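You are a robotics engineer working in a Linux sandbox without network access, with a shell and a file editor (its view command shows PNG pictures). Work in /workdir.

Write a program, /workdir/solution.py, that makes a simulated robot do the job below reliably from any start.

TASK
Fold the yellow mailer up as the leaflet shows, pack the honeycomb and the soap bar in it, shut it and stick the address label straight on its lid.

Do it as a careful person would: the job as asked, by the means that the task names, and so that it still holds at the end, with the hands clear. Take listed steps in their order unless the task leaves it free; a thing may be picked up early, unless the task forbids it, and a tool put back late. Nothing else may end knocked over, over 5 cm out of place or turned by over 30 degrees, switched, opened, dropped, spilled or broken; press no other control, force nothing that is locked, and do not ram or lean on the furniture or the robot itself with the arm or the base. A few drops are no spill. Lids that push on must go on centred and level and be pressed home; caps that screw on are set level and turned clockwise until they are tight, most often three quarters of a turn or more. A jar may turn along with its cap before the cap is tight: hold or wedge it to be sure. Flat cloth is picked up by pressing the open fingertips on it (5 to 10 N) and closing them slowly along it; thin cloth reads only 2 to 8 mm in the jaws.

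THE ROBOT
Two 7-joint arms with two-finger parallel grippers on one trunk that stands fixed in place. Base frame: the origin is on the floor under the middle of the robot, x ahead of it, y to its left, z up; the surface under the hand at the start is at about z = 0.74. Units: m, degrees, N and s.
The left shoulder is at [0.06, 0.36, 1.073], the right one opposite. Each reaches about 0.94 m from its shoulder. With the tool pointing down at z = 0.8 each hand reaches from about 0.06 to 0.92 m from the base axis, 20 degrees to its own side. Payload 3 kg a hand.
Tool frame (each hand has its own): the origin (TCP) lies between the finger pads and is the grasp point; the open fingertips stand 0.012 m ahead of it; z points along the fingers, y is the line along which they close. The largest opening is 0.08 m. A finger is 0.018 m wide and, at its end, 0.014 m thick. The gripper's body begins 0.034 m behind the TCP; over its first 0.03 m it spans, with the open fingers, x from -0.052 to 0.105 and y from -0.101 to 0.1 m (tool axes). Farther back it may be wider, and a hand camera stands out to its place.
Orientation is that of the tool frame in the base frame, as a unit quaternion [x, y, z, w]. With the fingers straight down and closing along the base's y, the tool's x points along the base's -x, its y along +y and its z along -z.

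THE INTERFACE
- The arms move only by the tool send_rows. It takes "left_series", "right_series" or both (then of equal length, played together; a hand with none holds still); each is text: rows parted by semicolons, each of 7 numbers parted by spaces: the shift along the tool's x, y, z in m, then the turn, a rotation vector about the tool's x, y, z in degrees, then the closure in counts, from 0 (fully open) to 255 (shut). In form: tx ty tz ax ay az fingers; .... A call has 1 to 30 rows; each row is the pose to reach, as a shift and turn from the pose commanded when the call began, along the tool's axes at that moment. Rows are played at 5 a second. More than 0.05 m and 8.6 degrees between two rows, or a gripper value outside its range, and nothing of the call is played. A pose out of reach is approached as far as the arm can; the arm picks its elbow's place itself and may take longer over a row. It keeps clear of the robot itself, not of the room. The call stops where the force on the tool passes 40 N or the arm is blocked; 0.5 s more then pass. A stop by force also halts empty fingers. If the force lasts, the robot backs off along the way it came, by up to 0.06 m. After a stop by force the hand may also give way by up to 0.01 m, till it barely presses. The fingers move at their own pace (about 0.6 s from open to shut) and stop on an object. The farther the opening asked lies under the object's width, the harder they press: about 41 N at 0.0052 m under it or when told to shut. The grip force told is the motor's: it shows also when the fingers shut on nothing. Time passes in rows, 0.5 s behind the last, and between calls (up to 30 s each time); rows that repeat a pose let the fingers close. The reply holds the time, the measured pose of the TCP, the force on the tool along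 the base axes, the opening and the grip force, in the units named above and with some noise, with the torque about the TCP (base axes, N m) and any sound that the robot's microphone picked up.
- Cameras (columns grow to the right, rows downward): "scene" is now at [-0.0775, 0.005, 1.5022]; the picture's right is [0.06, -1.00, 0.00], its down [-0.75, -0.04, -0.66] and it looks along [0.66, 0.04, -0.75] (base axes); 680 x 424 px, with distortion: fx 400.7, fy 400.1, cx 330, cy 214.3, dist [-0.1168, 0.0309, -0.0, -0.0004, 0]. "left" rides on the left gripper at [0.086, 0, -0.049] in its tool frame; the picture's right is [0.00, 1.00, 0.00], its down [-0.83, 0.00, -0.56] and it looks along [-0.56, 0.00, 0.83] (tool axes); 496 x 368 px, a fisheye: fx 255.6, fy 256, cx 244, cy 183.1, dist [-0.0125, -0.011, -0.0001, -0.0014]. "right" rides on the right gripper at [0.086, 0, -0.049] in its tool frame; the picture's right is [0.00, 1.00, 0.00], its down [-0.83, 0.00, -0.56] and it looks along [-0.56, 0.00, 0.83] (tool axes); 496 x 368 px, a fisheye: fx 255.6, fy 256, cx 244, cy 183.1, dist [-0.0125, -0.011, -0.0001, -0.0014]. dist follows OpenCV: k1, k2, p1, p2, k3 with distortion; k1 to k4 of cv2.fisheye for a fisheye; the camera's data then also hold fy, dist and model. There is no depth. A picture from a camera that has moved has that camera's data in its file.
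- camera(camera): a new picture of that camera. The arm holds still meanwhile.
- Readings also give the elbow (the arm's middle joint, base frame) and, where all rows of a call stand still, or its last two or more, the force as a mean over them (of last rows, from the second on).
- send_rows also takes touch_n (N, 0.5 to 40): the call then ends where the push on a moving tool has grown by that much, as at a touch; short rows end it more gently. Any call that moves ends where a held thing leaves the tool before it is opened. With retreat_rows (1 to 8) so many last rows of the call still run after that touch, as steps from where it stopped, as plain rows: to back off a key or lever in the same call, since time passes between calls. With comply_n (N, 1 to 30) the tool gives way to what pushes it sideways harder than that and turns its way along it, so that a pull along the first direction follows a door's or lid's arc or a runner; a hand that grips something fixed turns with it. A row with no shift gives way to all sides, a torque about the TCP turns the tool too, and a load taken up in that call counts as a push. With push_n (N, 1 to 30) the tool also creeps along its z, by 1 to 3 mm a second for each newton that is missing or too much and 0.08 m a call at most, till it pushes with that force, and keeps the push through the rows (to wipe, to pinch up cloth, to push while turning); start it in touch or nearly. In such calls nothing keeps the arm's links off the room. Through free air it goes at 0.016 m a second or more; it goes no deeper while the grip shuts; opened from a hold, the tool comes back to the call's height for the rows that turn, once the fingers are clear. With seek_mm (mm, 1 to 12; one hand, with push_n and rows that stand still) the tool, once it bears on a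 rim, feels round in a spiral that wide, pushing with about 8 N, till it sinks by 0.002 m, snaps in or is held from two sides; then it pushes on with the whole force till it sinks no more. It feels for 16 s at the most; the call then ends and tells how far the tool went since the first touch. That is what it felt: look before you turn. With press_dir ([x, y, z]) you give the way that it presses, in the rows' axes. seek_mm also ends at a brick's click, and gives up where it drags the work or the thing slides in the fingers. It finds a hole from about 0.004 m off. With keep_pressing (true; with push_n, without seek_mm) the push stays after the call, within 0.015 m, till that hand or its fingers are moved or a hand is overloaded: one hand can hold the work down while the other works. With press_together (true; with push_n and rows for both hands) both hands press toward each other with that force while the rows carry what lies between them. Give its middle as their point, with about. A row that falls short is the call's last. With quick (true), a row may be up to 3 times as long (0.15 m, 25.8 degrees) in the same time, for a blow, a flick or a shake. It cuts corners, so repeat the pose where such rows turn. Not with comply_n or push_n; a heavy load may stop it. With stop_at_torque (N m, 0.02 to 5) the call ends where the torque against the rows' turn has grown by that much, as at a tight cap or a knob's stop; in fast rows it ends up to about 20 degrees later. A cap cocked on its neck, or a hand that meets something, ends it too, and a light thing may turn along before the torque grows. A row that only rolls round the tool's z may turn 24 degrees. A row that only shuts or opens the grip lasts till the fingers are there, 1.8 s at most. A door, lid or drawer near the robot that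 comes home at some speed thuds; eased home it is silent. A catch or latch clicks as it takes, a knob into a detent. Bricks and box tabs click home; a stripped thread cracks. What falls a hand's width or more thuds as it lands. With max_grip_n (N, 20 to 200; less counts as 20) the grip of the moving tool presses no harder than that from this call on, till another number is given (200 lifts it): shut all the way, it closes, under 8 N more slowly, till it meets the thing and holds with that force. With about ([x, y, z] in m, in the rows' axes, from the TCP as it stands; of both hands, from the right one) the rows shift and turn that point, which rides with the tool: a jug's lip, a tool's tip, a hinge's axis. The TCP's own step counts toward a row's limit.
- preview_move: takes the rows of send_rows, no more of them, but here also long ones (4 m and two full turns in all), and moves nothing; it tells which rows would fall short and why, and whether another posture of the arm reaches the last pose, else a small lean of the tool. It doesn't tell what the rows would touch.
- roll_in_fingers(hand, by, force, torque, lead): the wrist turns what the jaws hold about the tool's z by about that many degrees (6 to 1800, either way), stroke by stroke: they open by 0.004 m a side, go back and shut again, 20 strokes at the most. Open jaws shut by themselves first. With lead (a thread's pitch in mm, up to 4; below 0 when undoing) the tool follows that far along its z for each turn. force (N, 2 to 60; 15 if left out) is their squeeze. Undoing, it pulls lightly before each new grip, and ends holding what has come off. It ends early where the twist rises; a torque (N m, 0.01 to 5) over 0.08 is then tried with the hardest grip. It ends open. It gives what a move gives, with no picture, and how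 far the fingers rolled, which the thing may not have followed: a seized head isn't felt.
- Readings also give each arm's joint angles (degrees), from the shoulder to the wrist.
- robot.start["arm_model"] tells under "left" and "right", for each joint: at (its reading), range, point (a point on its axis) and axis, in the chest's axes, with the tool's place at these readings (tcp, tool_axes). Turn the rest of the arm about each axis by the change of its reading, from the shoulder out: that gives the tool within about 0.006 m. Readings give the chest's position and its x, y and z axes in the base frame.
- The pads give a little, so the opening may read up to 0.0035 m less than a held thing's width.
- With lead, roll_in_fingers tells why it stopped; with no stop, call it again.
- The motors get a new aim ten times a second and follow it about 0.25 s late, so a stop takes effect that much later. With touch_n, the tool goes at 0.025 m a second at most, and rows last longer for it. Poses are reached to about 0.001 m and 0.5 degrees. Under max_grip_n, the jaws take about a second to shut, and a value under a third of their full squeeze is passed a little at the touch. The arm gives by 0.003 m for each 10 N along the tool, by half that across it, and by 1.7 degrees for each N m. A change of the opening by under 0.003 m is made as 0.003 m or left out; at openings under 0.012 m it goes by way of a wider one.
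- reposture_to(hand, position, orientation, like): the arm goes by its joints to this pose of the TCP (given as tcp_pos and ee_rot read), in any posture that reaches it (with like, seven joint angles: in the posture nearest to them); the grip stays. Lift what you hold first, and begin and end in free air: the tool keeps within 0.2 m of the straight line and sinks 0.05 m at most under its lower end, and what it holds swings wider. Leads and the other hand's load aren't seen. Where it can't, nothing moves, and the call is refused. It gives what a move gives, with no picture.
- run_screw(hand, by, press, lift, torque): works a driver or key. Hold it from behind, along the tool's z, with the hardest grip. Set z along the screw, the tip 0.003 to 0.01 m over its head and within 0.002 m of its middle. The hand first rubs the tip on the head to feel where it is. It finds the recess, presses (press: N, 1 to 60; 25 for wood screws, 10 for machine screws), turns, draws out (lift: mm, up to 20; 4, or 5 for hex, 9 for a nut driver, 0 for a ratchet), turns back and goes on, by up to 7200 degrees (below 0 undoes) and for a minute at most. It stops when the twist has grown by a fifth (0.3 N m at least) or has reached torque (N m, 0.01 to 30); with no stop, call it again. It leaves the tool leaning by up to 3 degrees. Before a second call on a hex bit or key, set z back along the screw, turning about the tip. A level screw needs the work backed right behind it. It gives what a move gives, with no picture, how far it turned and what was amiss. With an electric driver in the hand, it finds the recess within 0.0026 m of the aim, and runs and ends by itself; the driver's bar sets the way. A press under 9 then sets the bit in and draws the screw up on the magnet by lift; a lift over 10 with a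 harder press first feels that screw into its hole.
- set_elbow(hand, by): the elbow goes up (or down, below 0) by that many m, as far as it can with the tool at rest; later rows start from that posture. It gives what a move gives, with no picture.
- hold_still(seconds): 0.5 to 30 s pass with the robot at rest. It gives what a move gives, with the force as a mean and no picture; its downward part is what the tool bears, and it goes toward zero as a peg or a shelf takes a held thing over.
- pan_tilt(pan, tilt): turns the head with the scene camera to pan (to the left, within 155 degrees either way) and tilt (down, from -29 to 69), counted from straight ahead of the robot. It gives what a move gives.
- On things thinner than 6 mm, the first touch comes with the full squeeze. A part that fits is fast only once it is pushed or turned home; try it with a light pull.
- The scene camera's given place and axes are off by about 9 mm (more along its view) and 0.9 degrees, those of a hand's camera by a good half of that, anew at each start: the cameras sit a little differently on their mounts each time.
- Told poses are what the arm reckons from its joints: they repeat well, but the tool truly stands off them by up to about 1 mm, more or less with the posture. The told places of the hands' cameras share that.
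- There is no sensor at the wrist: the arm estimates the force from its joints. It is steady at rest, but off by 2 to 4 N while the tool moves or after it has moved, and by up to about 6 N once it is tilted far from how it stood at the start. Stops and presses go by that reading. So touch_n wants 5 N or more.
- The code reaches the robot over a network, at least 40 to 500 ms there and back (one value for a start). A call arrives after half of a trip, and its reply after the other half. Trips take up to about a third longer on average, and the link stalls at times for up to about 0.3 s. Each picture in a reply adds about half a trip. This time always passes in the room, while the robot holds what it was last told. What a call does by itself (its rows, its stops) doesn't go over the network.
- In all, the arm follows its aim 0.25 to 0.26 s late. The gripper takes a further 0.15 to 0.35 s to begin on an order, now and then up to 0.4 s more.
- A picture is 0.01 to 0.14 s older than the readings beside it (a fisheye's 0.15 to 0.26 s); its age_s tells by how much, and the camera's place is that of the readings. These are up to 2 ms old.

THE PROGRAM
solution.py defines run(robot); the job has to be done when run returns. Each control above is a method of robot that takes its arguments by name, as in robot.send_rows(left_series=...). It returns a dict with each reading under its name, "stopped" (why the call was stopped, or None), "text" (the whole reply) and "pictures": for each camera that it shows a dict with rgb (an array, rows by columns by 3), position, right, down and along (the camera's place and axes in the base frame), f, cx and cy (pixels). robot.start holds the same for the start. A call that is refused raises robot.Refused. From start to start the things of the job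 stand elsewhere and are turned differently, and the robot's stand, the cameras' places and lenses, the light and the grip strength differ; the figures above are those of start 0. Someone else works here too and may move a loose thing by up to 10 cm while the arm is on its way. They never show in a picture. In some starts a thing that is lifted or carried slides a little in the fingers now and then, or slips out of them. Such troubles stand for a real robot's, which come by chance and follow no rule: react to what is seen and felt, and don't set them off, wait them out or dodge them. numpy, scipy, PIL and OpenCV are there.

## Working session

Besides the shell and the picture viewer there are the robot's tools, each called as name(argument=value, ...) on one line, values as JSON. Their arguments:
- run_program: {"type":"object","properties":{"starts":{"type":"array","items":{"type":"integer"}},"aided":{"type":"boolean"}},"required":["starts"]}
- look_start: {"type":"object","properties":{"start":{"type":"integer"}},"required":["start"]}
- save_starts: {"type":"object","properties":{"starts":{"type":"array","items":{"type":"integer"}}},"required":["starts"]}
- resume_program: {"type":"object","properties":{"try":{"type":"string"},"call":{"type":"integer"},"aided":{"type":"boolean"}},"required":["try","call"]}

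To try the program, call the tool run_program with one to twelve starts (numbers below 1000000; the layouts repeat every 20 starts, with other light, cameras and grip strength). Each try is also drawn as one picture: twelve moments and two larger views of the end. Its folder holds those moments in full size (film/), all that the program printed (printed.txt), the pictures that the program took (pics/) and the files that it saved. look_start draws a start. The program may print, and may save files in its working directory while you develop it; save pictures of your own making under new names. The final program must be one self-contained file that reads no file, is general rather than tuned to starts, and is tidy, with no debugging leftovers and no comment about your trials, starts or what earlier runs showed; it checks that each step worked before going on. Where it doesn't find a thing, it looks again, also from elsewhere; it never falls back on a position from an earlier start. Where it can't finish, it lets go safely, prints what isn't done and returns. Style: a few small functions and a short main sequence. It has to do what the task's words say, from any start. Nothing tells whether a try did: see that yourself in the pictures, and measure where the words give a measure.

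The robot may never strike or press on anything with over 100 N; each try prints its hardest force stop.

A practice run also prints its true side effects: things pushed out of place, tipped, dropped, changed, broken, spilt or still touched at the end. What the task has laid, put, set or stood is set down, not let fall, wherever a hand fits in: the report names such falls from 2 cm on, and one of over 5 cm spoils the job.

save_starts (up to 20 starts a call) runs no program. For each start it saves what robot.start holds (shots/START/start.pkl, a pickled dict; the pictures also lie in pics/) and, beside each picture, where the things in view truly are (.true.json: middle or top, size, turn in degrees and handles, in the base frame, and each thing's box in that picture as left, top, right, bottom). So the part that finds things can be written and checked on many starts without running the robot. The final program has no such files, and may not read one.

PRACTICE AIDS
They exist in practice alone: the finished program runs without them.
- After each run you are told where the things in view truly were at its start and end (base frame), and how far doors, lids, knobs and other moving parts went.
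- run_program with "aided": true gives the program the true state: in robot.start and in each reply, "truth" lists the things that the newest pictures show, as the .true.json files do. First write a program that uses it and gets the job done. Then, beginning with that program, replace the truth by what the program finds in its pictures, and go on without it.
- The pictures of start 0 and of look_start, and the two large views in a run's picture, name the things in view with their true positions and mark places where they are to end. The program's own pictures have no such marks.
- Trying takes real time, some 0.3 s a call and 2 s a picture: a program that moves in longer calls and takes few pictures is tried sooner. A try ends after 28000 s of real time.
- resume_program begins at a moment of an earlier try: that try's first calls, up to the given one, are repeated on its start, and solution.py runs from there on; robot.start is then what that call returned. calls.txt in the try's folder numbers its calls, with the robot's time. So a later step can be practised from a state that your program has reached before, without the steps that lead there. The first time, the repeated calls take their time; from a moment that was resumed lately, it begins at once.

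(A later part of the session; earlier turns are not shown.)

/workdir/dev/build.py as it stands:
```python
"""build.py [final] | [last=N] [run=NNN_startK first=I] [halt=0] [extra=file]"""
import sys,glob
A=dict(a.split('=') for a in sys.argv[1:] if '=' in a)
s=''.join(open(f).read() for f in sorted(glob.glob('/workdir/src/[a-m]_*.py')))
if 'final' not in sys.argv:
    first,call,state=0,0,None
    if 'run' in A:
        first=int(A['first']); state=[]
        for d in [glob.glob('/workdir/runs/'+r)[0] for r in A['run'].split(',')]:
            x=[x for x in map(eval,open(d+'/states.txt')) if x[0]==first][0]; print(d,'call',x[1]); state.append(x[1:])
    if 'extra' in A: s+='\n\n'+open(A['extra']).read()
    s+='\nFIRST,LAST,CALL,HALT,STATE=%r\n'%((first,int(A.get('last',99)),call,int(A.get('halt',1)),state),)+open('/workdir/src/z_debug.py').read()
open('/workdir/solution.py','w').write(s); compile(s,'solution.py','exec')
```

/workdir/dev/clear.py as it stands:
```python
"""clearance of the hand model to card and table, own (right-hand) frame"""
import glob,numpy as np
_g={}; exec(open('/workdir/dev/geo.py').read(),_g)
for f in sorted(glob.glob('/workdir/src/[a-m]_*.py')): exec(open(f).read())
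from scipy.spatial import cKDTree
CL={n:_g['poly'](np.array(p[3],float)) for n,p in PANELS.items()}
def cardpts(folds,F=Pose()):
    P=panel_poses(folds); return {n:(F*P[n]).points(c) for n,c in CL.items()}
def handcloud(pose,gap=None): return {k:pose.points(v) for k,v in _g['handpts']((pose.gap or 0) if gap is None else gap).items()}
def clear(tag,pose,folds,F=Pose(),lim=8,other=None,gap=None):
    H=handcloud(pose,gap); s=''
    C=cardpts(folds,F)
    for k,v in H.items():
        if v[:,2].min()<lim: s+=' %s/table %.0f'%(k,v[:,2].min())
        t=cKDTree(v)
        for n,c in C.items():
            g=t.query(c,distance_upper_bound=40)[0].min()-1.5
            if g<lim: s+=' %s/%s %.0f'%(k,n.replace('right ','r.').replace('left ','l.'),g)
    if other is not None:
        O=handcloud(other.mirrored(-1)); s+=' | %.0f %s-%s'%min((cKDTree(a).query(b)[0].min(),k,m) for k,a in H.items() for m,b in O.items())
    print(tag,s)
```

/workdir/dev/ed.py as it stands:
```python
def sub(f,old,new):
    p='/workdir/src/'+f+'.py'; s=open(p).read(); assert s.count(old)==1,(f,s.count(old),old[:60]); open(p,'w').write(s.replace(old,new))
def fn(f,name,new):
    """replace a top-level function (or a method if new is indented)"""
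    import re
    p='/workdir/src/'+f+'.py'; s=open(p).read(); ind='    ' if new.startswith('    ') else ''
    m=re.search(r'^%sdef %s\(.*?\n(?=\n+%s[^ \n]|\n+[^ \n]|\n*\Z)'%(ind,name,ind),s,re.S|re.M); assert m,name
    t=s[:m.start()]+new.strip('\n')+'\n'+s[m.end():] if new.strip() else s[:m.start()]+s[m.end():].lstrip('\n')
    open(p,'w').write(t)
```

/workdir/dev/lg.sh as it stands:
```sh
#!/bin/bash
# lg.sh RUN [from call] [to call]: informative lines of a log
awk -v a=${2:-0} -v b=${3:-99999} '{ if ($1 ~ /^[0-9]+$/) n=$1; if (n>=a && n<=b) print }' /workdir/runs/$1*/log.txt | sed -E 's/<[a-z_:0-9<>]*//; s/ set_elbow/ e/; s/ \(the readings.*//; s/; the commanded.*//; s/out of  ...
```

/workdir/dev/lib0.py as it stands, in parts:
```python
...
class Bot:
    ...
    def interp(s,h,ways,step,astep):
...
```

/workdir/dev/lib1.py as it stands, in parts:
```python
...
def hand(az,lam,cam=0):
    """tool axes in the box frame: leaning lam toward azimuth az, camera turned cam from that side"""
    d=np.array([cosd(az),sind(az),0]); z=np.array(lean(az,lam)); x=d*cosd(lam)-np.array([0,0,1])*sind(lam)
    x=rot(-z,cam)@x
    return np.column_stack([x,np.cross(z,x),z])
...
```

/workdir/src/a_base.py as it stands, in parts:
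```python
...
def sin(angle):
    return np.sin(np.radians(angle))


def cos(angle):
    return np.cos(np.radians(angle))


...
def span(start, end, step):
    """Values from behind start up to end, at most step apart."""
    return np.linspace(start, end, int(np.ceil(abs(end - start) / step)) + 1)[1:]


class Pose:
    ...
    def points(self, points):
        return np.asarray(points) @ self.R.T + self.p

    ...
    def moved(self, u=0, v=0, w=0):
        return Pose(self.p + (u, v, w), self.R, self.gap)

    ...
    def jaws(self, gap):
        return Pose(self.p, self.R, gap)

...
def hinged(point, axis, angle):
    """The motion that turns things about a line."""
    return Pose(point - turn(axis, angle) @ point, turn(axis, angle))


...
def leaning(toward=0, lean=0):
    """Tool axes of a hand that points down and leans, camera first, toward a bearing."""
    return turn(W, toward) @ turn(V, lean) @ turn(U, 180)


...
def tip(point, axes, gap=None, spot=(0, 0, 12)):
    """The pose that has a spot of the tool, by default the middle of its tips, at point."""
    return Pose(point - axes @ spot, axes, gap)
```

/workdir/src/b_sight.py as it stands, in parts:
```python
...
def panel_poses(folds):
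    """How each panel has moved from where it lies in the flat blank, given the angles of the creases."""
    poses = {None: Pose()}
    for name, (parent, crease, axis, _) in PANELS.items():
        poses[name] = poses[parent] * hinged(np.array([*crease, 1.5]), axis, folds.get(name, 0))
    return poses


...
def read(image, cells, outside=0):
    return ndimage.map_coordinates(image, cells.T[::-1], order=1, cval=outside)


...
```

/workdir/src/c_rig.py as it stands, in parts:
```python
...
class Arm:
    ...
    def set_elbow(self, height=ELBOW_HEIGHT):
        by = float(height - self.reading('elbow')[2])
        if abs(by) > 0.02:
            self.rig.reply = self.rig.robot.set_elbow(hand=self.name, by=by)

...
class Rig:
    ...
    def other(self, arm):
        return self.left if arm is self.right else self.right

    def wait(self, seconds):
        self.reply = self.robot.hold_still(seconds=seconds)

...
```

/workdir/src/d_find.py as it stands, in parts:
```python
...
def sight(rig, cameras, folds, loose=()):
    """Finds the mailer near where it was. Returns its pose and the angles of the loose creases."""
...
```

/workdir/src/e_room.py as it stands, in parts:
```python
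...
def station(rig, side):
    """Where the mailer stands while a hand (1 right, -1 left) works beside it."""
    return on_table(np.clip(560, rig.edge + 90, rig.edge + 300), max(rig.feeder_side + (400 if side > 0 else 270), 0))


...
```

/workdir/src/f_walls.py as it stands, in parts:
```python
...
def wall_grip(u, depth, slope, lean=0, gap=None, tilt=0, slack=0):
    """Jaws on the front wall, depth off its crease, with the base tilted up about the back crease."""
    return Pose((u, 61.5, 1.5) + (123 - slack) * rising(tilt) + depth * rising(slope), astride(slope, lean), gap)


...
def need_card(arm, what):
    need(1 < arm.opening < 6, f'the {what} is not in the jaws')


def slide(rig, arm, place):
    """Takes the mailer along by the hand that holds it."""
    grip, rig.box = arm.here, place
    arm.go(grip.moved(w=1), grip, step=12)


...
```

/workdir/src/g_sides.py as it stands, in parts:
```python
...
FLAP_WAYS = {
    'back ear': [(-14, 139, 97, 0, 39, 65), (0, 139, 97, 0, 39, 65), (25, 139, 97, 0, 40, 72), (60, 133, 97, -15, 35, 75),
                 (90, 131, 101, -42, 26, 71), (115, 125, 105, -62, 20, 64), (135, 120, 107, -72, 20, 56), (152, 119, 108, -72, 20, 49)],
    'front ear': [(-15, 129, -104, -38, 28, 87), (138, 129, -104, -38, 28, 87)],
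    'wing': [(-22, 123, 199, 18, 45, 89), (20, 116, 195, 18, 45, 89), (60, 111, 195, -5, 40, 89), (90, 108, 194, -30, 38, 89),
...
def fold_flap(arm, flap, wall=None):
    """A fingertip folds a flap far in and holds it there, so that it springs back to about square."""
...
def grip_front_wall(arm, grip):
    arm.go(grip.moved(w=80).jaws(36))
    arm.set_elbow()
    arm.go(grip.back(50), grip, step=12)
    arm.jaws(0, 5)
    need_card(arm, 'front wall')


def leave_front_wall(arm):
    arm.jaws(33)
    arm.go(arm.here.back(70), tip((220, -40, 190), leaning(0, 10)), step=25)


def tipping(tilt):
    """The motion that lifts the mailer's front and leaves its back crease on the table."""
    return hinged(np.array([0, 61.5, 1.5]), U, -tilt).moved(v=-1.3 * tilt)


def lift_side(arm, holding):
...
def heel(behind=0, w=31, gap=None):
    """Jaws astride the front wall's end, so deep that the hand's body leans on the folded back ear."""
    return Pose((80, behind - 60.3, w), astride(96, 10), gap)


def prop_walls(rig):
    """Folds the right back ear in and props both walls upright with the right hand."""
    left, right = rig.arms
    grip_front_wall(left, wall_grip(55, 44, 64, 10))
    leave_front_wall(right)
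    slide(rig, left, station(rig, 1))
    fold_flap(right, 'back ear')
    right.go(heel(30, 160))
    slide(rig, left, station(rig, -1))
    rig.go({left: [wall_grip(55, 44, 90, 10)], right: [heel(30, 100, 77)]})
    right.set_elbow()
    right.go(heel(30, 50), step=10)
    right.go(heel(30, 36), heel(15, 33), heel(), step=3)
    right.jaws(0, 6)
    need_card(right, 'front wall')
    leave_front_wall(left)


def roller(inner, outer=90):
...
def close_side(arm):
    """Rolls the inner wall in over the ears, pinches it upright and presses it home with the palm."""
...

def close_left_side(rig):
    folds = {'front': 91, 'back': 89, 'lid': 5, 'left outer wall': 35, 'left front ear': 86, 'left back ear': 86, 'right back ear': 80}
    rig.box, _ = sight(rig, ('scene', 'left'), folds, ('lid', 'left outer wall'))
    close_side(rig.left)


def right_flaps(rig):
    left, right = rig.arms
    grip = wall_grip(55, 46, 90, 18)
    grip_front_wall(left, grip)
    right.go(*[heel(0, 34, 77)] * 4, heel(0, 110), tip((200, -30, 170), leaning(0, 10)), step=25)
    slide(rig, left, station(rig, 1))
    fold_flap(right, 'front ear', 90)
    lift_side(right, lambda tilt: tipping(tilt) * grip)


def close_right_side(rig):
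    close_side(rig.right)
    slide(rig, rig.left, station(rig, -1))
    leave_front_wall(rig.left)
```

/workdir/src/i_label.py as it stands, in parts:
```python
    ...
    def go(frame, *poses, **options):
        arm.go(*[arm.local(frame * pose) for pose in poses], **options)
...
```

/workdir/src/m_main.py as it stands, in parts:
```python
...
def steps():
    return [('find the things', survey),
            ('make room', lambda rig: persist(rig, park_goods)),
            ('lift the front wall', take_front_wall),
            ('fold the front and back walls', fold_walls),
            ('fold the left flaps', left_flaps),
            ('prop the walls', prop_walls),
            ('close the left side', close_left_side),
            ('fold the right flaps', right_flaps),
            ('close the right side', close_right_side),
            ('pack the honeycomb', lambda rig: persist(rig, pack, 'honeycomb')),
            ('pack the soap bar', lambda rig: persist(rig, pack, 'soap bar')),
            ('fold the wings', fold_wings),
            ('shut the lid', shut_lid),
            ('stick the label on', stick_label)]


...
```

```bash
cd /workdir && NOQ=1 dev/lg.sh 077_start0 166 275; echo; NOQ=1 dev/lg.sh 077_start1 204 320; echo; dev/lg.sh 077_start3 262 400
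```

```text
166  fold_walls:833 F=70 box(-1,-1,2,0,0)
167  fold_walls:833 F=62
168  fold_walls:835 ro=32.8
  sight 3 559.4,72.9,-90.2 err 0.4,-0.1 -0.2 67,1 share 0.93
STEP 4 177 t280 real402
178  grip_front_wall:872 ro=35.7
182  grip_front_wall:875 ro=2.9
185  fold_flap:866 B=75 lbe=60
187  fold_flap:866 llag(1,-1,-1) B=69 lbe=86
189  fold_flap:866 B=58 lbe=109
191  fold_flap:866 B=39 lbe=143 box(-0,1,2,0,0)
193  fold_flap:868 B=57 lbe=84
197  left_flaps:914 F=81
199  left_flaps:914 F=87
202  fold_flap:866 B=59 lfe=137
203 e fold_flap:866 box(-0,-1,2,0,0)
205  fold_flap:868 lfe=81
211  lift_side:900 F=64 box(-0,-26,26,0,24)
213  lift_side:901 llag(3,0,-1) rlag(1,0,1)
215  lift_side:904 llag(1,-0,-0) F=87 lfe=84 Lo=52 Lt=8 Li=7 box(-0,-0,2,0,0)
218  lift_side:904 Lo=63
220 wait lift_side:905 B=61 Lt=6 Li=5
221  lift_side:906 lfe=81 Lo=33 Lt=1 Li=1
223  left_flaps:917 rlag(-1,-0,2) F=71
225  left_flaps:917 F=64
STEP 5 225 t381 real683
226  grip_front_wall:872 lo=35.9
229  grip_front_wall:875 lo=2.7
230  leave_front_wall:880 ro=33.0
234  prop_walls:930 box(-2,0,2,0,0)
236  fold_flap:864 ro=0.0
238  fold_flap:866 F=66 rbe=61 box(-1,-1,4,0,2)
240  fold_flap:866 B=70 rbe=86
242  fold_flap:866 F=64 B=58 rbe=108 box(-2,0,2,1,0)
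244  fold_flap:866 B=37 rbe=139
246  fold_flap:868 B=54 rbe=82
253  prop_walls:933 llag(6,1,0) rlag(4,3,1) box(-8,3,4,2,2)
254  prop_walls:934 llag(0,0,0) rlag(0,0,0) ro=75.8 box(-3,0,3,1,1) ! left hand OOR: row 1 (row 1: the arm would meet the other arm; short by 0.004 m and 5.0 degrees) / r
255  prop_walls:934 rlag(-3,-4,0) F=90 lfe=84 Lo=29 box(-1,1,2,0,0)
256 e prop_walls:934 Lo=26
259  prop_walls:937 rlag(-3,-3,4)
261  prop_walls:938 rlag(-3,0,4) ro=2.9 B=80 Lo=21
262  leave_front_wall:880 lo=32.8 box(0,-1,2,0,1)
263  leave_front_wall:881 llag(-2,3,2)
STEP 6 263 t458 real866
  sight 2 560.8,74.3,-89.6 err 1.8,1.3 0.4 -11,23 share 0.70
268  close_side:962 lo=59.8
269  close_side:962 llag(-1,1,1) rbe=83 Lo=23
271  close_side:963 llag(-0,1,-1)
273  close_side:965 lo=54.6 lfe=86
275  close_side:965 lo=47.7 box(1,-3,2,-0,1)

204  fold_walls:830 lid=1
205  fold_walls:831 rlag(-0,1,2) F=104
206  fold_walls:831 rlag(-0,0,-0) F=112 box(1,0,2,0,0)
208  fold_walls:833 rlag(-0,-0,1) F=70
210  fold_walls:833 rlag(-1,-0,-0) F=63
211  fold_walls:835 ro=32.6
  sight 3 610.1,0.4,-90.3 err 0.1,1.4 -0.3 64,4 share 0.93
STEP 4 220 t370 real539
221  grip_front_wall:872 ro=35.8
225  grip_front_wall:875 ro=2.9
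227  fold_flap:866 F=65 B=77 lbe=60 box(1,-1,4,0,2)
229  fold_flap:866 B=69 lbe=86
231  fold_flap:866 F=63 B=59 lbe=109 box(2,-0,1,-1,0)
233  fold_flap:866 B=41 lbe=142
235  fold_flap:868 B=57 lbe=84
239  left_flaps:914 F=80
241  left_flaps:914 F=86
244  fold_flap:866 lfe=137
247  fold_flap:868 lfe=80
251  lift_side:900 F=64 box(2,-26,26,0,23)
253  lift_side:901 llag(2,2,0) rlag(1,-0,-1) Lo=2 box(4,-27,26,0,23)
255  lift_side:904 llag(-0,0,0) F=87 B=60 lfe=84 Lo=51 Lt=8 Li=8 box(2,-0,2,0,0)
258  lift_side:904 Lo=63 Lt=6
259 e lift_side:904 lfe=86 Li=6
261  lift_side:906 lfe=80 Lo=32 Lt=1 Li=1
263  left_flaps:917 F=71
265  left_flaps:917 rlag(-0,-1,0) F=63
STEP 5 265 t472 real771
266  grip_front_wall:872 lo=36.0
269  grip_front_wall:875 lo=2.9
270  leave_front_wall:880 ro=32.9
276  fold_flap:864 ro=0.0
278  fold_flap:866 F=67 rbe=61 box(1,0,5,0,3)
280  fold_flap:866 B=70 rbe=89
281 e fold_flap:866 box(2,0,3,0,2)
282  fold_flap:866 F=64 B=59 rbe=111 box(1,0,2,0,0)
284  fold_flap:866 B=39 rbe=143
286  fold_flap:868 B=56 rbe=84
295  prop_walls:934 ro=77.0 F=89 lfe=82 Lo=29
298  prop_walls:937 rlag(-2,-0,4) box(0,2,2,1,0)
300  prop_walls:938 rlag(-1,2,4) ro=3.8 Lo=24
301  leave_front_wall:880 lo=33.1
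302  leave_front_wall:881 B=83
STEP 6 302 t551 real953
  sight 2 613.2,1.2,-88.9 err 1.2,2.2 0.1 -0,23 share 0.73
307  close_side:962 lo=60.0 box(2,-1,2,-0,0)
314  close_side:965 lo=54.0
315 e close_side:965 lfe=84
316  close_side:965 lo=48.0 F=91
318  close_side:965 lo=31.9 lbe=76
319  close_side:965 lo=22.1
320  close_side:965 lo=10.1

262 e lift_side:901 Lo=2
263  lift_side:904 llag(-1,1,1) rlag(-1,1,1) F=86 lfe=84 Lo=52 Lt=8 Li=7 box(1,2,2,-1,0)
266  lift_side:904 Lo=64
268 wait lift_side:905 Lt=6
269  lift_side:906 lfe=81 Lo=33 Lt=1 Li=1
271  left_flaps:917 F=72
273  left_flaps:917 F=64 B=64
STEP 5 273 t469 real794
274  grip_front_wall:872 lo=35.9
277  grip_front_wall:875 lo=3.0
278  leave_front_wall:880 ro=32.9
280 e leave_front_wall:881 rq(-74,98,94,147,-93,83,-18)
284  fold_flap:864 ro=0.0
286  fold_flap:866 llag(-0,1,3) F=70 rbe=54 box(-3,5,10,2,7)
288  fold_flap:866 F=68 B=70 rbe=90 box(-0,2,6,0,4)
290  fold_flap:866 F=64 B=59 rbe=110 box(-0,2,2,0,0)
291  fold_flap:866 B=40 rbe=142
293  fold_flap:868 B=58 rbe=83
298 e prop_walls:932 rq(-40,95,88,121,-93,70,0)
300  prop_walls:933 llag(0,0,0) rlag(3,3,1) box(-9,4,4,2,1) ! left hand OOR: row 11 (row 11: the arm would meet the other arm; short by 0.006 m and 0.0 degrees)
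301  prop_walls:933 box(-11,4,2,1,0) ! left hand OOR: row 2 (row 2: the arm would meet the other arm; short by 0.007 m and 0.0 degrees)
TROUBLE left hand OOR: row 2 (row 2: the arm would meet the other arm; short by 0.007 m and 0.0 degrees) prop_walls:933
```

```bash
cd /workdir && cat > dev/g22.py <<'E'
exec(open('/workdir/dev/clear.py').read())
def fing(angle,u,v,toward,lean,B):
    f={'back':B,'lid':3,'front':63,'right back ear':angle}
    panel, axes = panel_poses(f)['right back ear'], leaning(toward, lean); outward = -panel.R[:, 2]
    return tip(panel.points((u, v, 0)) + outward * (np.abs(outward @ axes[:, :2]) @ (9, 14)), axes, 0),f
for row in [(60,133,92,-10,35,72),(60,133,92,-25,35,72),(90,131,90,-25,26,68),(90,131,90,-42,26,68),(115,130,90,-40,22,63),(115,130,90,-60,22,63),(135,128,90,-50,22,58),(135,128,90,-65,22,58),(150,127,90,-50,22,54),(150,127,90,-65,22,54),(150,127,90,-65,30,54),(150,127,90,-50,30,54),(150,127,94,-40,25,54)]:
    P,f=fing(*row)
    clear(str(row),P,f,lim=14,other=wall_grip(55,44,63,25))
E
python3 dev/g22.py
```

```text
(60, 133, 92, -10, 35, 72)  fin/r.back ear 0 | 148 body-conn
(60, 133, 92, -25, 35, 72)  fin/r.back ear -0 | 126 body-conn
(90, 131, 90, -25, 26, 68)  body/r.wing 10 fin/r.back ear 0 | 93 body-conn
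(90, 131, 90, -42, 26, 68)  fin/r.back ear 0 | 80 body-conn
(115, 130, 90, -40, 22, 63)  body/r.wing 10 fin/r.back ear 0 | 66 body-conn
(115, 130, 90, -60, 22, 63)  fin/r.back ear 0 | 49 body-body
(135, 128, 90, -50, 22, 58)  body/r.wing 13 fin/r.back ear 0 | 41 body-body
(135, 128, 90, -65, 22, 58)  fin/r.back ear 0 | 29 body-body
(150, 127, 90, -50, 22, 54)  body/r.wing 4 fin/r.back ear 0 | 33 body-body
(150, 127, 90, -65, 22, 54)  fin/r.back ear 0 | 24 body-body
(150, 127, 90, -65, 30, 54)  fin/r.back ear 0 | 24 body-body
(150, 127, 90, -50, 30, 54)  body/r.wing 10 fin/r.back ear 0 | 39 body-body
(150, 127, 94, -40, 25, 54)  body/r.wing -1 fin/r.back ear 0 | 47 body-body
```

```bash
cd /workdir && cat > /tmp/p.py <<'E'
exec(open('/workdir/dev/ed.py').read())
sub('g_sides',"""(60, 133, 97, -15, 35, 75),
                 (90, 131, 101, -42, 26, 71), (115, 125, 105, -62, 20, 64), (135, 120, 107, -72, 20, 56), (152, 119, 108, -72, 20, 49)],""",
"""(60, 133, 93, -20, 35, 74),
                 (90, 131, 90, -42, 26, 69), (115, 130, 90, -58, 24, 63), (135, 128, 90, -62, 25, 57), (153, 127, 90, -62, 28, 52)],""")
sub('g_sides',"(138, 129, -104, -38, 28, 87)","(145, 129, -104, -38, 28, 87)")
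fn('g_sides','tipping','''
def tipping(tilt):
    """The motion that lifts the mailer's front and leaves its back edge on the table."""
    return hinged(np.array([0, 63, 0]), U, -tilt)
''')
fn('g_sides','lift_side','''
def lift_side(arm):
    """The other hand tips the mailer back, so that a fingertip gets under the side flap.
    The fingertip folds the flap up while the mailer comes down again."""
    rig, holder = arm.rig, arm.rig.other(arm)
    grip = holder.here

    def finger(angle, tilt=24, lean=31, beyond=0):
        slope = max(90 - lean, angle)
        edge = tipping(tilt).points((88.5 + (131 + beyond) * cos(angle), -24, 1.5 + (131 + beyond) * sin(angle)))
        return tip(edge - 17 * np.array([cos(slope), 0, sin(slope)]), leaning(0, lean), 0, (-9, 14, 12))
    arm.go(finger(0, beyond=25).moved(w=70))
    arm.set_elbow()
    holder.go(*[tipping(tilt) * grip for tilt in span(0, 24, 3)], step=10)
    arm.go(finger(0, beyond=25), finger(0, beyond=8).moved(w=-4), finger(0, beyond=1.5), step=8)
    angles = span(0, 85, 2.5)
    tilts, leans = np.interp(angles, (10, 40), (24, 0)), np.interp(angles, (0, 50, 100), (31, 31, 15))
    rig.go({holder: [tipping(tilt) * grip for tilt in tilts], arm: [finger(*row, -row[0] / 20) for row in zip(angles, tilts, leans)]})
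    rig.wait(3)
    arm.go(*[finger(angle, 0) for angle in span(85, 20, 10)], finger(20, 0, beyond=25), step=20)
''')
fn('g_sides','left_flaps','''
def left_ears(rig):
    left, right = rig.arms
    grip_front_wall(right, wall_grip(55, 44, 63, 25))
    fold_flap(left, 'back ear')
    right.go(wall_grip(55, 44, 87, 25))
    fold_flap(left, 'front ear')
    right.go(wall_grip(55, 44, 64, 25))
''')
fn('g_sides','prop_walls','''
def prop_walls(rig):
    """Folds the right back ear in and props both walls upright with the right hand."""
    left, right = rig.arms
    grip_front_wall(left, wall_grip(55, 44, 64, 25))
    leave_front_wall(right)
    slide(rig, left, station(rig, 1))
    fold_flap(right, 'back ear')
    right.go(tip((330, -30, 170), leaning(0, 10)))
    slide(rig, left, station(rig, -1))
    rig.go({left: [wall_grip(55, 44, 90, 25)], right: [heel(30, 150, 77), heel(30, 100)]})
    right.set_elbow()
    right.go(heel(30, 50), step=10)
    right.go(heel(30, 36), heel(15, 33), heel(), step=3)
    right.jaws(0, 6)
    need_card(right, 'front wall')
    leave_front_wall(left)
''')
fn('g_sides','close_left_side','''
def close_left_side(rig):
    folds = {'front': 91, 'back': 89, 'lid': 0, 'left front ear': 85, 'left back ear': 85, 'right back ear': 83}
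    rig.box, _ = sight(rig, ('scene', 'left'), folds, ['lid'])
    lift_side(rig.left)
    close_side(rig.left)
''')
sub('g_sides',"""    grip = wall_grip(55, 46, 90, 18)
    grip_front_wall(left, grip)
""","""    grip_front_wall(left, wall_grip(55, 46, 90, 18))
""")
sub('g_sides',"""    lift_side(right, lambda tilt: tipping(tilt) * grip)
""","")
sub('g_sides',"def right_flaps","def right_ear")
sub('g_sides',"    close_side(rig.right)","    lift_side(rig.right)\n    close_side(rig.right)")
sub('m_main',"('fold the left flaps', left_flaps)","('fold the left ears', left_ears)")
sub('m_main',"('fold the right flaps', right_flaps)","('fold the last ear', right_ear)")
E
python3 /tmp/p.py && python3 dev/build.py last=8 run=077_start0,077_start1,077_start3 first=4
```

```text
/workdir/runs/077_start0 call 177
/workdir/runs/077_start1 call 220
/workdir/runs/077_start3 call 227
```

resume_program(try="077_start0", call=177, aided=true)

```text
start 0: the program ran to its end; ended at 653 s after 210 calls; force stops 0; side effects: hp box front is still touched; picture: runs/078_start0/film.png
truly, at the start (base frame, m): yellow mailer middle [0.515, 0.03, 0.741], turned -97.0 degrees; honeycomb middle [0.651, 0.3, 0.75], turned 115.0 degrees; yellow mailer inside top [0.519, 0.029, 0.743], turned -97.0 degrees; soap bar middle [0.652, 0.439, 0.749], turned 99.0 degrees; address label middle [0.5, -0.268, 0.815], turned -104.0 degrees; yellow mailer left inner wall middle [0.539, 0.218, 0.741], turned to 0.0 degrees (shut 90.0, open 0.0); yellow mailer left wall top middle [0.535, 0.184, 0.741], turned to 0.0 degrees (shut 90.0, open 0.0); yellow mailer left outer wall middle [0.53, 0.149, 0.741], turned to 0.0 degrees (shut 90.0, open 0.0); yellow mailer right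 front ear middle [0.409, -0.069, 0.741], turned to -0.0 degrees (shut 90.0, open 0.0); yellow mailer left front ear middle [0.438, 0.153, 0.741], turned to -0.0 degrees (shut 90.0, open 0.0); yellow mailer right outer wall middle [0.499, -0.089, 0.741], turned to 0.0 degrees (shut 90.0, open 0.0); yellow mailer front wall middle [0.423, 0.042, 0.741], turned to 0.0 degrees (shut 90.0, open 0.0); yellow mailer left back ear middle [0.62, 0.13, 0.741], turned to 0.0 degrees (shut 90.0, open 0.0); yellow mailer right wall top middle [0.494, -0.124, 0.741], turned to 0.0 degrees (shut 90.0, open 0.0); yellow mailer right inner wall middle [0.49, -0.158, 0.741], turned to 0.0 degrees (shut 90.0, open 0.0); yellow mailer right back ear middle [0.591, -0.093, 0.741], turned to 0.0 degrees (shut 90.0, open 0.0)
truly, at the end (base frame, m): yellow mailer middle [0.57, 0.124, 0.752], turned -85.0 degrees; honeycomb middle [0.602, 0.479, 0.75], turned -180.0 degrees; yellow mailer inside top [0.574, 0.124, 0.753], turned -85.0 degrees; soap bar middle [0.482, 0.479, 0.749], turned 180.0 degrees; address label middle [0.5, -0.268, 0.815], turned -104.0 degrees; yellow mailer left front ear middle [0.529, 0.209, 0.772], turned to 89.6 degrees (shut 90.0, open 0.0); yellow mailer front wall middle [0.509, 0.122, 0.783], turned to 90.2 degrees (shut 90.0, open 0.0); yellow mailer right wall top middle [0.577, 0.046, 0.824], turned to 90.4 degrees (shut 90.0, open 0.0); yellow mailer left inner wall middle [0.563, 0.208, 0.776], turned to 99.1 degrees (shut 90.0, open 0.0); yellow mailer left wall top middle [0.563, 0.215, 0.805], turned to 80.2 degrees (shut 90.0, open 0.0); yellow mailer left outer wall middle [0.563, 0.215, 0.773], turned to 89.6 degrees (shut 90.0, open 0.0);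 yellow mailer right inner wall middle [0.577, 0.047, 0.793], turned to 89.0 degrees (shut 90.0, open 0.0); yellow mailer right outer wall middle [0.578, 0.04, 0.793], turned to 89.6 degrees (shut 90.0, open 0.0); yellow mailer lid middle [0.628, 0.142, 0.873], turned to 4.5 degrees (shut 90.0, open 0.0); yellow mailer right back ear middle [0.612, 0.046, 0.791], turned to 89.5 degrees (shut 90.0, open 0.0); yellow mailer back wall middle [0.632, 0.133, 0.783], turned to 89.3 degrees (shut 90.0, open 0.0)
truly, parts that move: yellow mailer left inner wall turns from 90 (shut) to 0 (open) degrees: 0 at the start, 0 to 110.6 on the way, 99.1 at the end; yellow mailer left wall top turns from 90 (shut) to 0 (open) degrees: 0 at the start, 0 to 80.3 on the way, 80.2 at the end; yellow mailer left outer wall turns from 90 (shut) to 0 (open) degrees: 0 at the start, -0.2 to 90.4 on the way, 89.6 at the end; yellow mailer right front ear turns from 90 (shut) to 0 (open) degrees: -0 at the start, -3.9 to 155 on the way, 89.5 at the end; yellow mailer left front ear turns from 90 (shut) to 0 (open) degrees: -0 at the start, -0 to 147.5 on the way, 89.6 at the end; yellow mailer right outer wall turns from 90 (shut) to 0 (open) degrees: 0 at the start, -0.1 to 90.4 on the way, 89.6 at the end; yellow mailer front wall turns from 90 (shut) to 0 (open) degrees: 0 at the start, -19.9 to 110.8 on the way, 90.2 at the end; yellow mailer left back ear turns from 90 (shut) to 0 (open) degrees: 0 at the start, 0 to 157.7 on the way, 89.5 at the end
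step 8 call 387 left hand out of reach, approached as far as the arm can: row 1 (row 1: the arm would meet the other arm; short by 0.003 m and 4.0 degrees)
```

resume_program(try="077_start3", call=227, aided=true)

```text
start 3: the program ran to its end; ended at 537 s after 82 calls; force stops 1, the hardest at 40 N; side effects: hp box front is still touched; hp box right front ear is still touched; hp box left inner is still touched; hp box right back ear is still touched; picture: runs/079_start3/film.png
truly, at the start (base frame, m): yellow mailer middle [0.463, 0.006, 0.741], turned 155.0 degrees; honeycomb middle [0.333, 0.35, 0.75], turned -176.0 degrees; yellow mailer inside top [0.461, 0.002, 0.743], turned 155.0 degrees; soap bar middle [0.503, 0.334, 0.749], turned 92.0 degrees; address label middle [0.457, -0.348, 0.815], turned -68.0 degrees; yellow mailer left back ear middle [0.527, -0.124, 0.741], turned to 0.0 degrees (shut 90.0, open 0.0); yellow mailer left inner wall middle [0.635, -0.073, 0.741], turned to 0.0 degrees (shut 90.0, open 0.0); yellow mailer left wall top middle [0.604, -0.059, 0.741], turned to 0.0 degrees (shut 90.0, open 0.0); yellow mailer left outer wall middle [0.572, -0.044, 0.741], turned to 0.0 degrees (shut 90.0, open 0.0); yellow mailer left lid wing middle [0.477, -0.204, 0.741], turned to 0.0 degrees (shut 90.0, open 0.0); yellow mailer front wall middle [0.502, 0.09, 0.741], turned to 0.0 degrees (shut 90.0, open 0.0); label feeder middle [0.488, -0.335, 0.777], turned -68.0 degrees; yellow mailer right front ear middle [0.4, 0.136, 0.741], turned to -0.0 degrees (shut 90.0, open 0.0); yellow mailer left front ear middle [0.604, 0.042, 0.741], turned to -0.0 degrees (shut 90.0, open 0.0); yellow mailer back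 wall middle [0.424, -0.079, 0.741], turned to -0.0 degrees (shut 90.0, open 0.0); yellow mailer lid middle [0.386, -0.161, 0.741], turned to -0.0 degrees (shut 90.0, open 0.0)
truly, at the end (base frame, m): yellow mailer middle [0.528, 0.006, 0.75], turned -92.0 degrees; honeycomb middle [0.424, 0.418, 0.75], turned -180.0 degrees; yellow mailer inside top [0.532, 0.006, 0.751], turned -92.0 degrees; soap bar middle [0.542, 0.418, 0.749], turned -180.0 degrees; address label middle [0.457, -0.348, 0.815], turned -68.0 degrees; yellow mailer left inner wall middle [0.533, 0.122, 0.852], turned to 2.7 degrees (shut 90.0, open 0.0); yellow mailer right front ear middle [0.464, -0.107, 0.773], turned to -2.3 degrees (shut 90.0, open 0.0); yellow mailer left wall top middle [0.532, 0.115, 0.819], turned to 3.6 degrees (shut 90.0, open 0.0); yellow mailer front wall middle [0.468, 0.005, 0.781], turned to 92.2 degrees (shut 90.0, open 0.0); yellow mailer right outer wall middle [0.524, -0.114, 0.743], turned to 2.4 degrees (shut 90.0, open 0.0); yellow mailer left outer wall middle [0.531, 0.104, 0.785], turned to 67.5 degrees (shut 90.0, open 0.0); yellow mailer left lid wing middle [0.595, 0.096, 0.879], turned to 1.4 degrees (shut 90.0, open 0.0); yellow mailer left front ear middle [0.498, 0.09, 0.785], turned to 88.9 degrees (shut 90.0, open 0.0); yellow mailer right back ear middle [0.562, -0.08, 0.776], turned to 93.6 degrees (shut 90.0, open 0.0); yellow mailer right wall top middle [0.523, -0.149, 0.742], turned to 1.3 degrees (shut 90.0, open 0.0); yellow mailer left back ear middle [0.567, 0.087, 0.787], turned to 91.1 degrees (shut 90.0, open 0.0)
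truly, parts that move: yellow mailer left back ear turns from 90 (shut) to 0 (open) degrees: 0 at the start, 0 to 155.5 on the way, 91.1 at the end; yellow mailer left inner wall turns from 90 (shut) to 0 (open) degrees: 0 at the start, 0 to 7.3 on the way, 2.7 at the end; yellow mailer left wall top turns from 90 (shut) to 0 (open) degrees: 0 at the start, 0 to 8.3 on the way, 3.6 at the end; yellow mailer left outer wall turns from 90 (shut) to 0 (open) degrees: 0 at the start, 0 to 68.1 on the way, 67.5 at the end; yellow mailer left lid wing turns from 90 (shut) to 0 (open) degrees: 0 at the start, 0 to 1.4 on the way, 1.4 at the end; yellow mailer front wall turns from 90 (shut) to 0 (open) degrees: 0 at the start, -20 to 111.3 on the way, 92.2 at the end; yellow mailer right front ear turns from 90 (shut) to 0 (open) degrees: -0 at the start, -3.5 to 0.1 on the way, -2.3 at the end; yellow mailer left front ear turns from 90 (shut) to 0 (open) degrees: -0 at the start, -0 to 148.1 on the way, 88.9 at the end
step 6 call 309 stopped in row 10 (left hand): the force on the tool passed its limit at 40 N (the readings are from after the stop); the commanded pose is now the measured one
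```

```bash
cd /workdir; NOQ=1 dev/lg.sh 078_start0 177 400; echo; dev/lg.sh 079_start3 227 400
```

```text
178  grip_front_wall:872 ro=35.7 F=62 B=65 lid=3
182  grip_front_wall:875 ro=2.9 box(-0,-0,2,0,0)
185  fold_flap:866 B=78 lbe=50
187  fold_flap:866 B=76 lbe=82
189  fold_flap:866 B=67 lbe=124
190 e fold_flap:866 B=65
191  fold_flap:866 B=60 lbe=158
193  fold_flap:868 lbe=93
197  left_ears:914 rlag(-1,-0,2) F=80
199  left_ears:914 F=87
202  fold_flap:866 B=62 lfe=148
205  fold_flap:868 lfe=86
207  left_ears:916 F=71
209  left_ears:916 F=64
STEP 5 209 t345 real561
210  grip_front_wall:872 lo=35.9
213  grip_front_wall:875 lo=2.7
214  leave_front_wall:880 ro=33.0
220  fold_flap:864 ro=0.0
222  fold_flap:866 F=66 rbe=49
224  fold_flap:866 B=76 rbe=82
226  fold_flap:866 B=67 rbe=124 box(-2,0,2,1,0)
228  fold_flap:866 B=60 rbe=156
230  fold_flap:868 rbe=91
237  prop_walls:933 ro=76.4 F=83
238 e prop_walls:933 B=62
239  prop_walls:933 F=90
241  prop_walls:935 rlag(-2,-1,4) B=73 box(-3,4,2,2,0)
242  prop_walls:936 rlag(-0,1,3) B=92 rbe=88 box(-2,1,2,1,0)
243  prop_walls:937 ro=3.2 F=92 rfe=-4 rbe=90
244 e prop_walls:937 B=89 box(-2,-1,2,1,0)
245  leave_front_wall:880 lo=32.8
STEP 6 246 t418 real737
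  sight 2 561.3,75.0,-90.0 err 1.3,0.0 -0.0 5 share 0.74
251  lift_side:899 lo=0.0 box(0,-1,2,0,0)
253  lift_side:901 Ro=2 box(0,4,27,0,24)
254  lift_side:902 llag(3,1,-0)
256  lift_side:905 llag(0,-0,0) lfe=88 Lo=49 Lt=16 Li=8 box(1,-1,3,0,1)
258 e lift_side:905 Lt=14
259  lift_side:905 llag(4,2,2) rlag(1,2,4) rfe=2 rbe=99 Lo=72 Li=5 lw=9 box(6,5,5,-4,2)
262  lift_side:907 llag(0,-1,-1) B=87 Lo=38 Lt=8 Li=1 box(4,3,4,-3,1)
264  close_side:961 lo=60.3
265 e close_side:961 rbe=97
268  close_side:961 rlag(-0,1,4)
272  close_side:962 rfe=0 Lo=90 Lt=41 Li=13 lw=1
274  close_side:964 llag(0,0,1) lo=54.0 rbe=95 Lt=66 Li=20 box(3,2,2,-2,0)
276  close_side:964 lo=50.2 Li=51
277 e close_side:964 lo=47.3 Lt=68 Li=54
278  close_side:964 lo=33.0 Li=83 box(1,1,2,-1,0)
279  close_side:964 lo=22.1 rfe=-2 rbe=93 Li=98
280  close_side:964 lo=10.7 lbe=90 Li=110
281  close_side:967 llag(-1,-0,3)
283  close_side:967 llag(-1,-0,6)
284  close_side:968 lo=9.0
286  close_side:969 llag(-1,-0,9)
287  close_side:970 lo=20.4 Li=105
288  close_side:973 llag(0,-0,-0) Lt=71
290  close_side:967 llag(-0,0,2)
292  close_side:967 llag(-0,0,5) Li=103
294  close_side:968 lo=9.2 Li=108
295  close_side:969 llag(-1,0,7)
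297  close_side:970 llag(-1,0,9) lo=20.2
298  close_side:973 llag(0,-0,-0) Lt=78 Li=101
300  close_side:967 llag(0,-0,1)
302  close_side:967 llag(-0,-0,4)
303  close_side:967 Lt=80 Li=99
304  close_side:968 lo=9.2 ! heard: click, click
305  close_side:969 llag(-1,-0,6)
307  close_side:969 llag(-1,-0,9)
308  close_side:970 lo=20.4
309  close_side:975 lo=24.4
310  close_side:977 llag(0,1,-0) lo=30.2
STEP 7 310 t516 real984
311  grip_front_wall:872 lo=36.3
316  grip_front_wall:875 lo=2.9 box(0,-1,2,0,0)
317  right_ear:995 rlag(-1,0,1) ro=76.6 F=90 box(0,1,2,0,0)
320  fold_flap:864 ro=0.0
322  fold_flap:866 rfe=155
323 e fold_flap:866 rfe=152
325  fold_flap:868 rfe=90
STEP 8 326 t555 real1073
329  lift_side:901 box(0,7,27,0,24)
330  lift_side:902 rlag(1,1,1) box(-2,7,27,0,24)
332  lift_side:905 rlag(-1,0,1) Ro=55 Rt=8 Ri=7 box(-1,0,2,0,0)
335  lift_side:905 llag(5,-0,1) rlag(4,5,3) Ro=77 Rt=2 Ri=0 rw=5 box(-7,4,6,4,3)
338  lift_side:907 llag(1,-0,1) rlag(-1,0,1) Ro=41 box(1,0,5,0,2)
340  close_side:961 ro=60.3
348  close_side:962 Ro=90 Rt=46 Ri=12 rw=1
350  close_side:964 ro=54.2 Rt=78
351 e close_side:964 Ri=10
352  close_side:964 rlag(-0,0,3) ro=46.4 Rt=99 Ri=18 box(0,1,3,0,1)
353 e close_side:964 rbe=91
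354  close_side:964 ro=32.1 Ri=48
355  close_side:964 rlag(-1,0,4) ro=21.4 Ri=62
356  close_side:964 llag(-1,-0,-1) rlag(-5,-0,7) Ri=64 box(1,0,1,0,0)
357  close_side:968 Rt=96
358  close_side:969 Ri=67
359  close_side:970 llag(0,-0,0) rlag(0,0,0) Rt=83 Ri=81 box(-1,0,2,0,0) ! right hand OOR: row 1 (row 1: the arm can't take that pose from this posture; short by 0.0 m an
360  close_side:970 llag(-3,-1,-0) rlag(-2,-1,2) Rt=85 box(3,-1,2,0,0)
361  close_side:973 rlag(-2,-1,-2)
363  close_side:967 rlag(-2,-1,1)
365  close_side:967 rlag(-2,-1,3)
367  close_side:967 rlag(-2,-1,6)
368  close_side:968 ro=19.3 Ri=84
370  close_side:969 rlag(-2,-1,9) Rt=83
371  close_side:970 llag(0,-0,0) Rt=80 Ri=99 box(-1,0,2,0,0)
372  close_side:973 rlag(1,0,-3) Rt=90 Ri=89 ! heard: click, click
374  close_side:967 rlag(1,0,0)
376  close_side:967 rlag(1,0,3)
378  close_side:967 rlag(1,0,6)
379  close_side:968 ro=9.5
381  close_side:969 rlag(-0,0,8)
382  close_side:970 ro=20.4
383  close_side:975 ro=24.4
384  close_side:977 rlag(5,1,-9) ro=30.4
385  close_right_side:1003 rlag(17,6,-11) box(-50,11,12,5,6) ! left hand OOR: row 9 (row 9: the arm would meet the other arm; short by 0.013 m and 0.0 degrees)
387  close_right_side:1003 ! left hand OOR: row 1 (row 1: the arm would meet the other arm; short by 0.003 m and 4.0 degrees)
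TROUBLE left hand OOR: row 1 (row 1: the arm would meet the other arm; short by 0.003 m and 4.0 degrees) close_right_side:1003

228  grip_front_wall:872 llag(-0,1,2) ro=35.9 F=63 B=67 lid=8
232  grip_front_wall:875 ro=3.0 box(-0,1,2,0,0)
235  fold_flap:866 F=66 B=88 lbe=45 box(2,2,6,-1,3)
237  fold_flap:866 F=64 B=76 lbe=84 box(-0,1,3,0,0)
239  fold_flap:866 B=69 lbe=126
241  fold_flap:866 B=61 lbe=156
243  fold_flap:868 lbe=94
245  fold_flap:868 lbe=91
247  left_ears:914 F=81
249  left_ears:914 F=87
252  fold_flap:866 B=63 lfe=147
255  fold_flap:868 lfe=87
257  left_ears:916 F=72
259  left_ears:916 F=64
STEP 5 259 t437 real570
260  grip_front_wall:872 lo=35.9
264  grip_front_wall:875 lo=3.0
265  leave_front_wall:880 ro=32.9
267 e leave_front_wall:881 rq(-74,96,94,147,-92,82,-19)
271  fold_flap:864 ro=0.0
273  fold_flap:866 rbe=50 box(-0,1,3,0,2)
275  fold_flap:866 B=76 rbe=83 box(-0,1,2,0,0)
277  fold_flap:866 B=69 rbe=125
279  fold_flap:866 B=61 rbe=157
281  fold_flap:868 rbe=91
284 e prop_walls:931 rq(-64,96,90,136,-92,75,-9)
286  prop_walls:932 B=63
288  prop_walls:933 rlag(-2,1,-1) ro=77.0 F=83
290  prop_walls:933 F=89
292  prop_walls:935 rlag(-3,-2,4) B=80 rbe=89 box(-3,6,2,3,0)
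293  prop_walls:936 rlag(-2,3,3) B=92 rbe=87 box(-2,2,2,1,0)
294  prop_walls:937 ro=3.3 F=92 rfe=-4 rbe=90
295  leave_front_wall:880 lo=32.9
STEP 6 296 t512 real783
  sight 2 523.2,14.3,-89.8 err 0.2,-0.7 0.2 13 share 0.70
301  lift_side:899 lo=0.0 box(-2,-0,2,-0,0)
303  lift_side:901 rbe=92 Ro=2 box(-1,6,27,-0,25)
304  lift_side:902 llag(2,2,1)
305 e lift_side:902 B=90 box(1,6,27,-0,25)
306  lift_side:905 llag(-1,1,2) Lo=54 Lt=8 Li=7 box(0,1,2,-1,0)
309  lift_side:905 Lo=68 Lt=4 Li=3 box(8,6,9,-2,4) ! stopped in row 10 (left hand): the force on the tool passed its limit at 40 N
TROUBLE stopped in row 10 (left hand): the force on the tool passed its limit at 40 N
```

```bash
cd /workdir && dev/lg.sh 078_start0 348 387; grep -n -i -A12 "def click_home\|def palm" dev/lib*.py | head -60; grep -n -i "palm\|pinch" dev/e3[0-9].py dev/e2[6-9].py | head -20; grep -h -i "Rt" runs/059*/printed.txt | head -12 | cut -c1-220
```

```text
348  close_side:962 Ro=90 Rt=46 Ri=12 rw=1
350  close_side:964 ro=54.2 Rt=78
351 e close_side:964 Ri=10
352  close_side:964 rlag(-0,0,3) ro=46.4 Rt=99 Ri=18 box(0,1,3,0,1)
353 e close_side:964 rbe=91
354  close_side:964 ro=32.1 Ri=48
355  close_side:964 rlag(-1,0,4) ro=21.4 Ri=62
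356  close_side:964 llag(-1,-0,-1) rlag(-5,-0,7) Ri=64 box(1,0,1,0,0)
357  close_side:968 Rt=96
358  close_side:969 Ri=67
359  close_side:970 llag(0,-0,0) rlag(0,0,0) Rt=83 Ri=81 box(-1,0,2,0,0) ! right hand OOR: row 1 (row 1: the arm can't take that pose from this posture; short by 0.0 m an
360  close_side:970 llag(-3,-1,-0) rlag(-2,-1,2) Rt=85 box(3,-1,2,0,0)
361  close_side:973 rlag(-2,-1,-2)
363  close_side:967 rlag(-2,-1,1)
365  close_side:967 rlag(-2,-1,3)
367  close_side:967 rlag(-2,-1,6)
368  close_side:968 ro=19.3 Ri=84
370  close_side:969 rlag(-2,-1,9) Rt=83
371  close_side:970 llag(0,-0,0) Rt=80 Ri=99 box(-1,0,2,0,0)
372  close_side:973 rlag(1,0,-3) Rt=90 Ri=89 ! heard: click, click
374  close_side:967 rlag(1,0,0)
376  close_side:967 rlag(1,0,3)
378  close_side:967 rlag(1,0,6)
379  close_side:968 ro=9.5
381  close_side:969 rlag(-0,0,8)
382  close_side:970 ro=20.4
383  close_side:975 ro=24.4
384  close_side:977 rlag(5,1,-9) ro=30.4
385  close_right_side:1003 rlag(17,6,-11) box(-50,11,12,5,6) ! left hand OOR: row 9 (row 9: the arm would meet the other arm; short by 0.013 m and 0.0 degrees)
387  close_right_side:1003 ! left hand OOR: row 1 (row 1: the arm would meet the other arm; short by 0.003 m and 4.0 degrees)
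TROUBLE left hand OOR: row 1 (row 1: the arm would meet the other arm; short by 0.003 m and 4.0 degrees) close_right_side:1003
dev/lib3.py:111:def click_home(b,B,s):
dev/lib3.py-112-    h=side(s); n=0
dev/lib3.py-113-    def pn(w,o): return pinch(B,s,w,o)
dev/lib3.py-114-    for o in (11,20):
dev/lib3.py-115-        for w in np.arange(20,9,-1.5):
dev/lib3.py-116-            b.go(**{h:[pn(w,o)]*2}); n+=heard(b); sh(b,B,'w%.0f o%.0f'%(w,b.last[h+'_opening']*1000))
dev/lib3.py-117-            if n>=2 or lag(b,h)[2]>0.008 or b.last['stopped']: break
dev/lib3.py-118-        if n>=2: break
dev/lib3.py-119-        b.go(**{h:[pn(23,o)]*2}); b.go(**{h:[pn(23,0)]*5}); n+=heard(b); sh(b,B,'tight'); b.go(**{h:[pn(23,20)]*3})
dev/lib3.py-120-    b.go(**{h:[pn(22,30)]*3+[pn(90,30)]}); sh(b,B,'clicks %d'%n)
dev/lib3.py-121-    return n>=2
dev/e30.py:7:    def pn(w,o): return pinch(B,-1,w,o)
dev/e31.py:5:    b.go(left=[pinch(B,-1,100,30),hp(B,150,70)]); elbow(b,'left')
dev/e32.py:3:    b.go(right=[pinch(B,1,150,30),at(B,(250,-60,200),hand(0,10))],left=[at(B,(-120,-60,170),hand(180,10))])
dev/e37.py:8:    b.go(right=[at(B,(150,-60,150),hand(-90,0)),pinch(B,1,100,24),pinch(B,1,25,24)]); b.go(step=0.002,right=[pinch(B,1,15,24)]); sh(b,B,'press'); b.go(right=[pinch(B,1,100,24),at(B,(200,-90,170),hand(-90,0)),at(B,(260,-60,200),hand(0,10))]); B=look(b); sh(b,B,'press')
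dev/e26.py:4:    def pn(w,o): return pinch(B,-1,w,o)
dev/e26.py:6:    b.go(left=[pn(27,24),pn(27,18),pn(27,13),pn(27,13),pn(27,13)]); sh(b,B,'pinch'); print(b.last['left_opening'])
press   l e[1,1,0] F[-2,-2,0] r e[-1,0,5] F[4,-2,14] Rt=89 lid=-13 rw=-1 | [0.521, 0.081, 0.741] y-89 t0
press   l e[1,1,-1] F[-1,-2,1] r e[0,1,-1] F[1,-2,0] Rt=89 lw=1 rw=-1 tuck=0 | [0.521, 0.081, 0.741] y-89 t0
strut   l e[0,2,1] F[-1,0,6] r e[0,0,-1] F[2,-2,1] Rt=89 lid=-9 lw=1 rw=-1 tuck=1 | [0.521, 0.08, 0.741] y-89 t0
w40     l e[0,2,1] F[0,-2,4] r e[0,0,-1] F[1,1,-1] Rt=89 lid=-11 lw=1 rw=38 tuck=2 | [0.519, 0.081, 0.741] y-89 t0
w100    l e[-1,2,1] F[0,-1,5] r e[0,0,-1] F[3,-1,2] Rt=89 lid=-12 lw=1 rw=99 tuck=3 | [0.518, 0.081, 0.742] y-89 t0
w162    l e[-1,2,1] F[-1,0,6] r e[0,-1,0] F[0,-1,0] Rt=89 lid=-12 lw=1 rw=158 tuck=3 | [0.518, 0.08, 0.741] y-89 t0
w off   l e[0,2,1] F[-1,-1,6] r e[0,0,-1] F[2,-1,0] Rt=89 lid=-12 lw=1 rw=93 tuck=3 | [0.518, 0.08, 0.741] y-89 t0
strut   l e[0,1,0] F[0,-2,2] r e[0,1,1] F[0,0,6] Rt=89 lid=-10 lw=1 rw=93 tuck=2 | [0.518, 0.08, 0.741] y-89 t0
w40     l e[-1,1,-1] F[-5,0,0] r e[0,0,1] F[1,-1,5] Rt=89 lid=-11 lw=31 rw=93 tuck=1 | [0.518, 0.079, 0.741] y-88 t0
w100    l e[0,1,0] F[-6,3,-2] r e[1,1,1] F[2,1,6] Rt=89 lid=-11 lw=96 rw=93 tuck=2 | [0.517, 0.079, 0.741] y-89 t0
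w162    l e[0,2,-1] F[-5,-3,1] r e[1,1,0] F[3,1,5] Rt=89 lid=-11 lw=167 rw=93 tuck=3 | [0.517, 0.079, 0.742] y-89 t0
w off   l e[0,1,-1] F[0,-1,0] r e[0,0,1] F[2,0,5] Rt=89 lid=-10 lw=99 rw=93 tuck=2 | [0.518, 0.08, 0.741] y-89 t0
```

```bash
cd /workdir && grep -E "^(35[0-9]|38[3-7]) " runs/078_start0/log.txt | cut -c1-330; sed -n '1,3p;100,103p' runs/078_start0/calls.txt | cut -c1-250; ls runs/078_start0 runs/078_start0/film
```

```text
350  close_side:964 ro=54.2 Rt=78
351 set_elbow close_side:964 Ri=10
352  close_side:964 rlag(-0,0,3) ro=46.4 Rt=99 Ri=18 box(0,1,3,0,1)
353 set_elbow close_side:964 rbe=91
354  close_side:964 ro=32.1 Ri=48
355  close_side:964 rlag(-1,0,4) ro=21.4 Ri=62
356  close_side:964 llag(-1,-0,-1) rlag(-5,-0,7) Ri=64 box(1,0,1,0,0)
357  close_side:968 Rt=96
358  close_side:969 Ri=67
359  close_side:970 llag(0,-0,0) rlag(0,0,0) Rt=83 Ri=81 box(-1,0,2,0,0) ! right hand out of reach, approached as far as the arm can: row 1 (row 1: the arm can't take that pose from this posture; short by 0.0 m and 3.0 degrees)
383  close_side:975 ro=24.4
384  close_side:977 rlag(5,1,-9) ro=30.4
385  close_right_side:1003 rlag(17,6,-11) box(-50,11,12,5,6) ! left hand out of reach, approached as far as the arm can: row 9 (row 9: the arm would meet the other arm; short by 0.013 m and 0.0 degrees)
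386 set_elbow close_right_side:1003
387  close_right_side:1003 ! left hand out of reach, approached as far as the arm can: row 1 (row 1: the arm would meet the other arm; short by 0.003 m and 4.0 degrees)
1 1.1 s pan_tilt
2 2.4 s send_rows
3 7.4 s reposture_to
100 145.2 s send_rows
101 147.1 s send_rows
102 149.1 s send_rows
103 150.3 s hold_still
runs/078_start0:
calls.txt
film
film.png
log.txt
pics
printed.txt
solution.py
states.txt

runs/078_start0/film:
00_0s.png
01_25s.png
02_61s.png
03_88s.png
04_113s.png
05_158s.png
06_202s.png
07_298s.png
08_376s.png
09_441s.png
10_603s.png
11_653s.png
```

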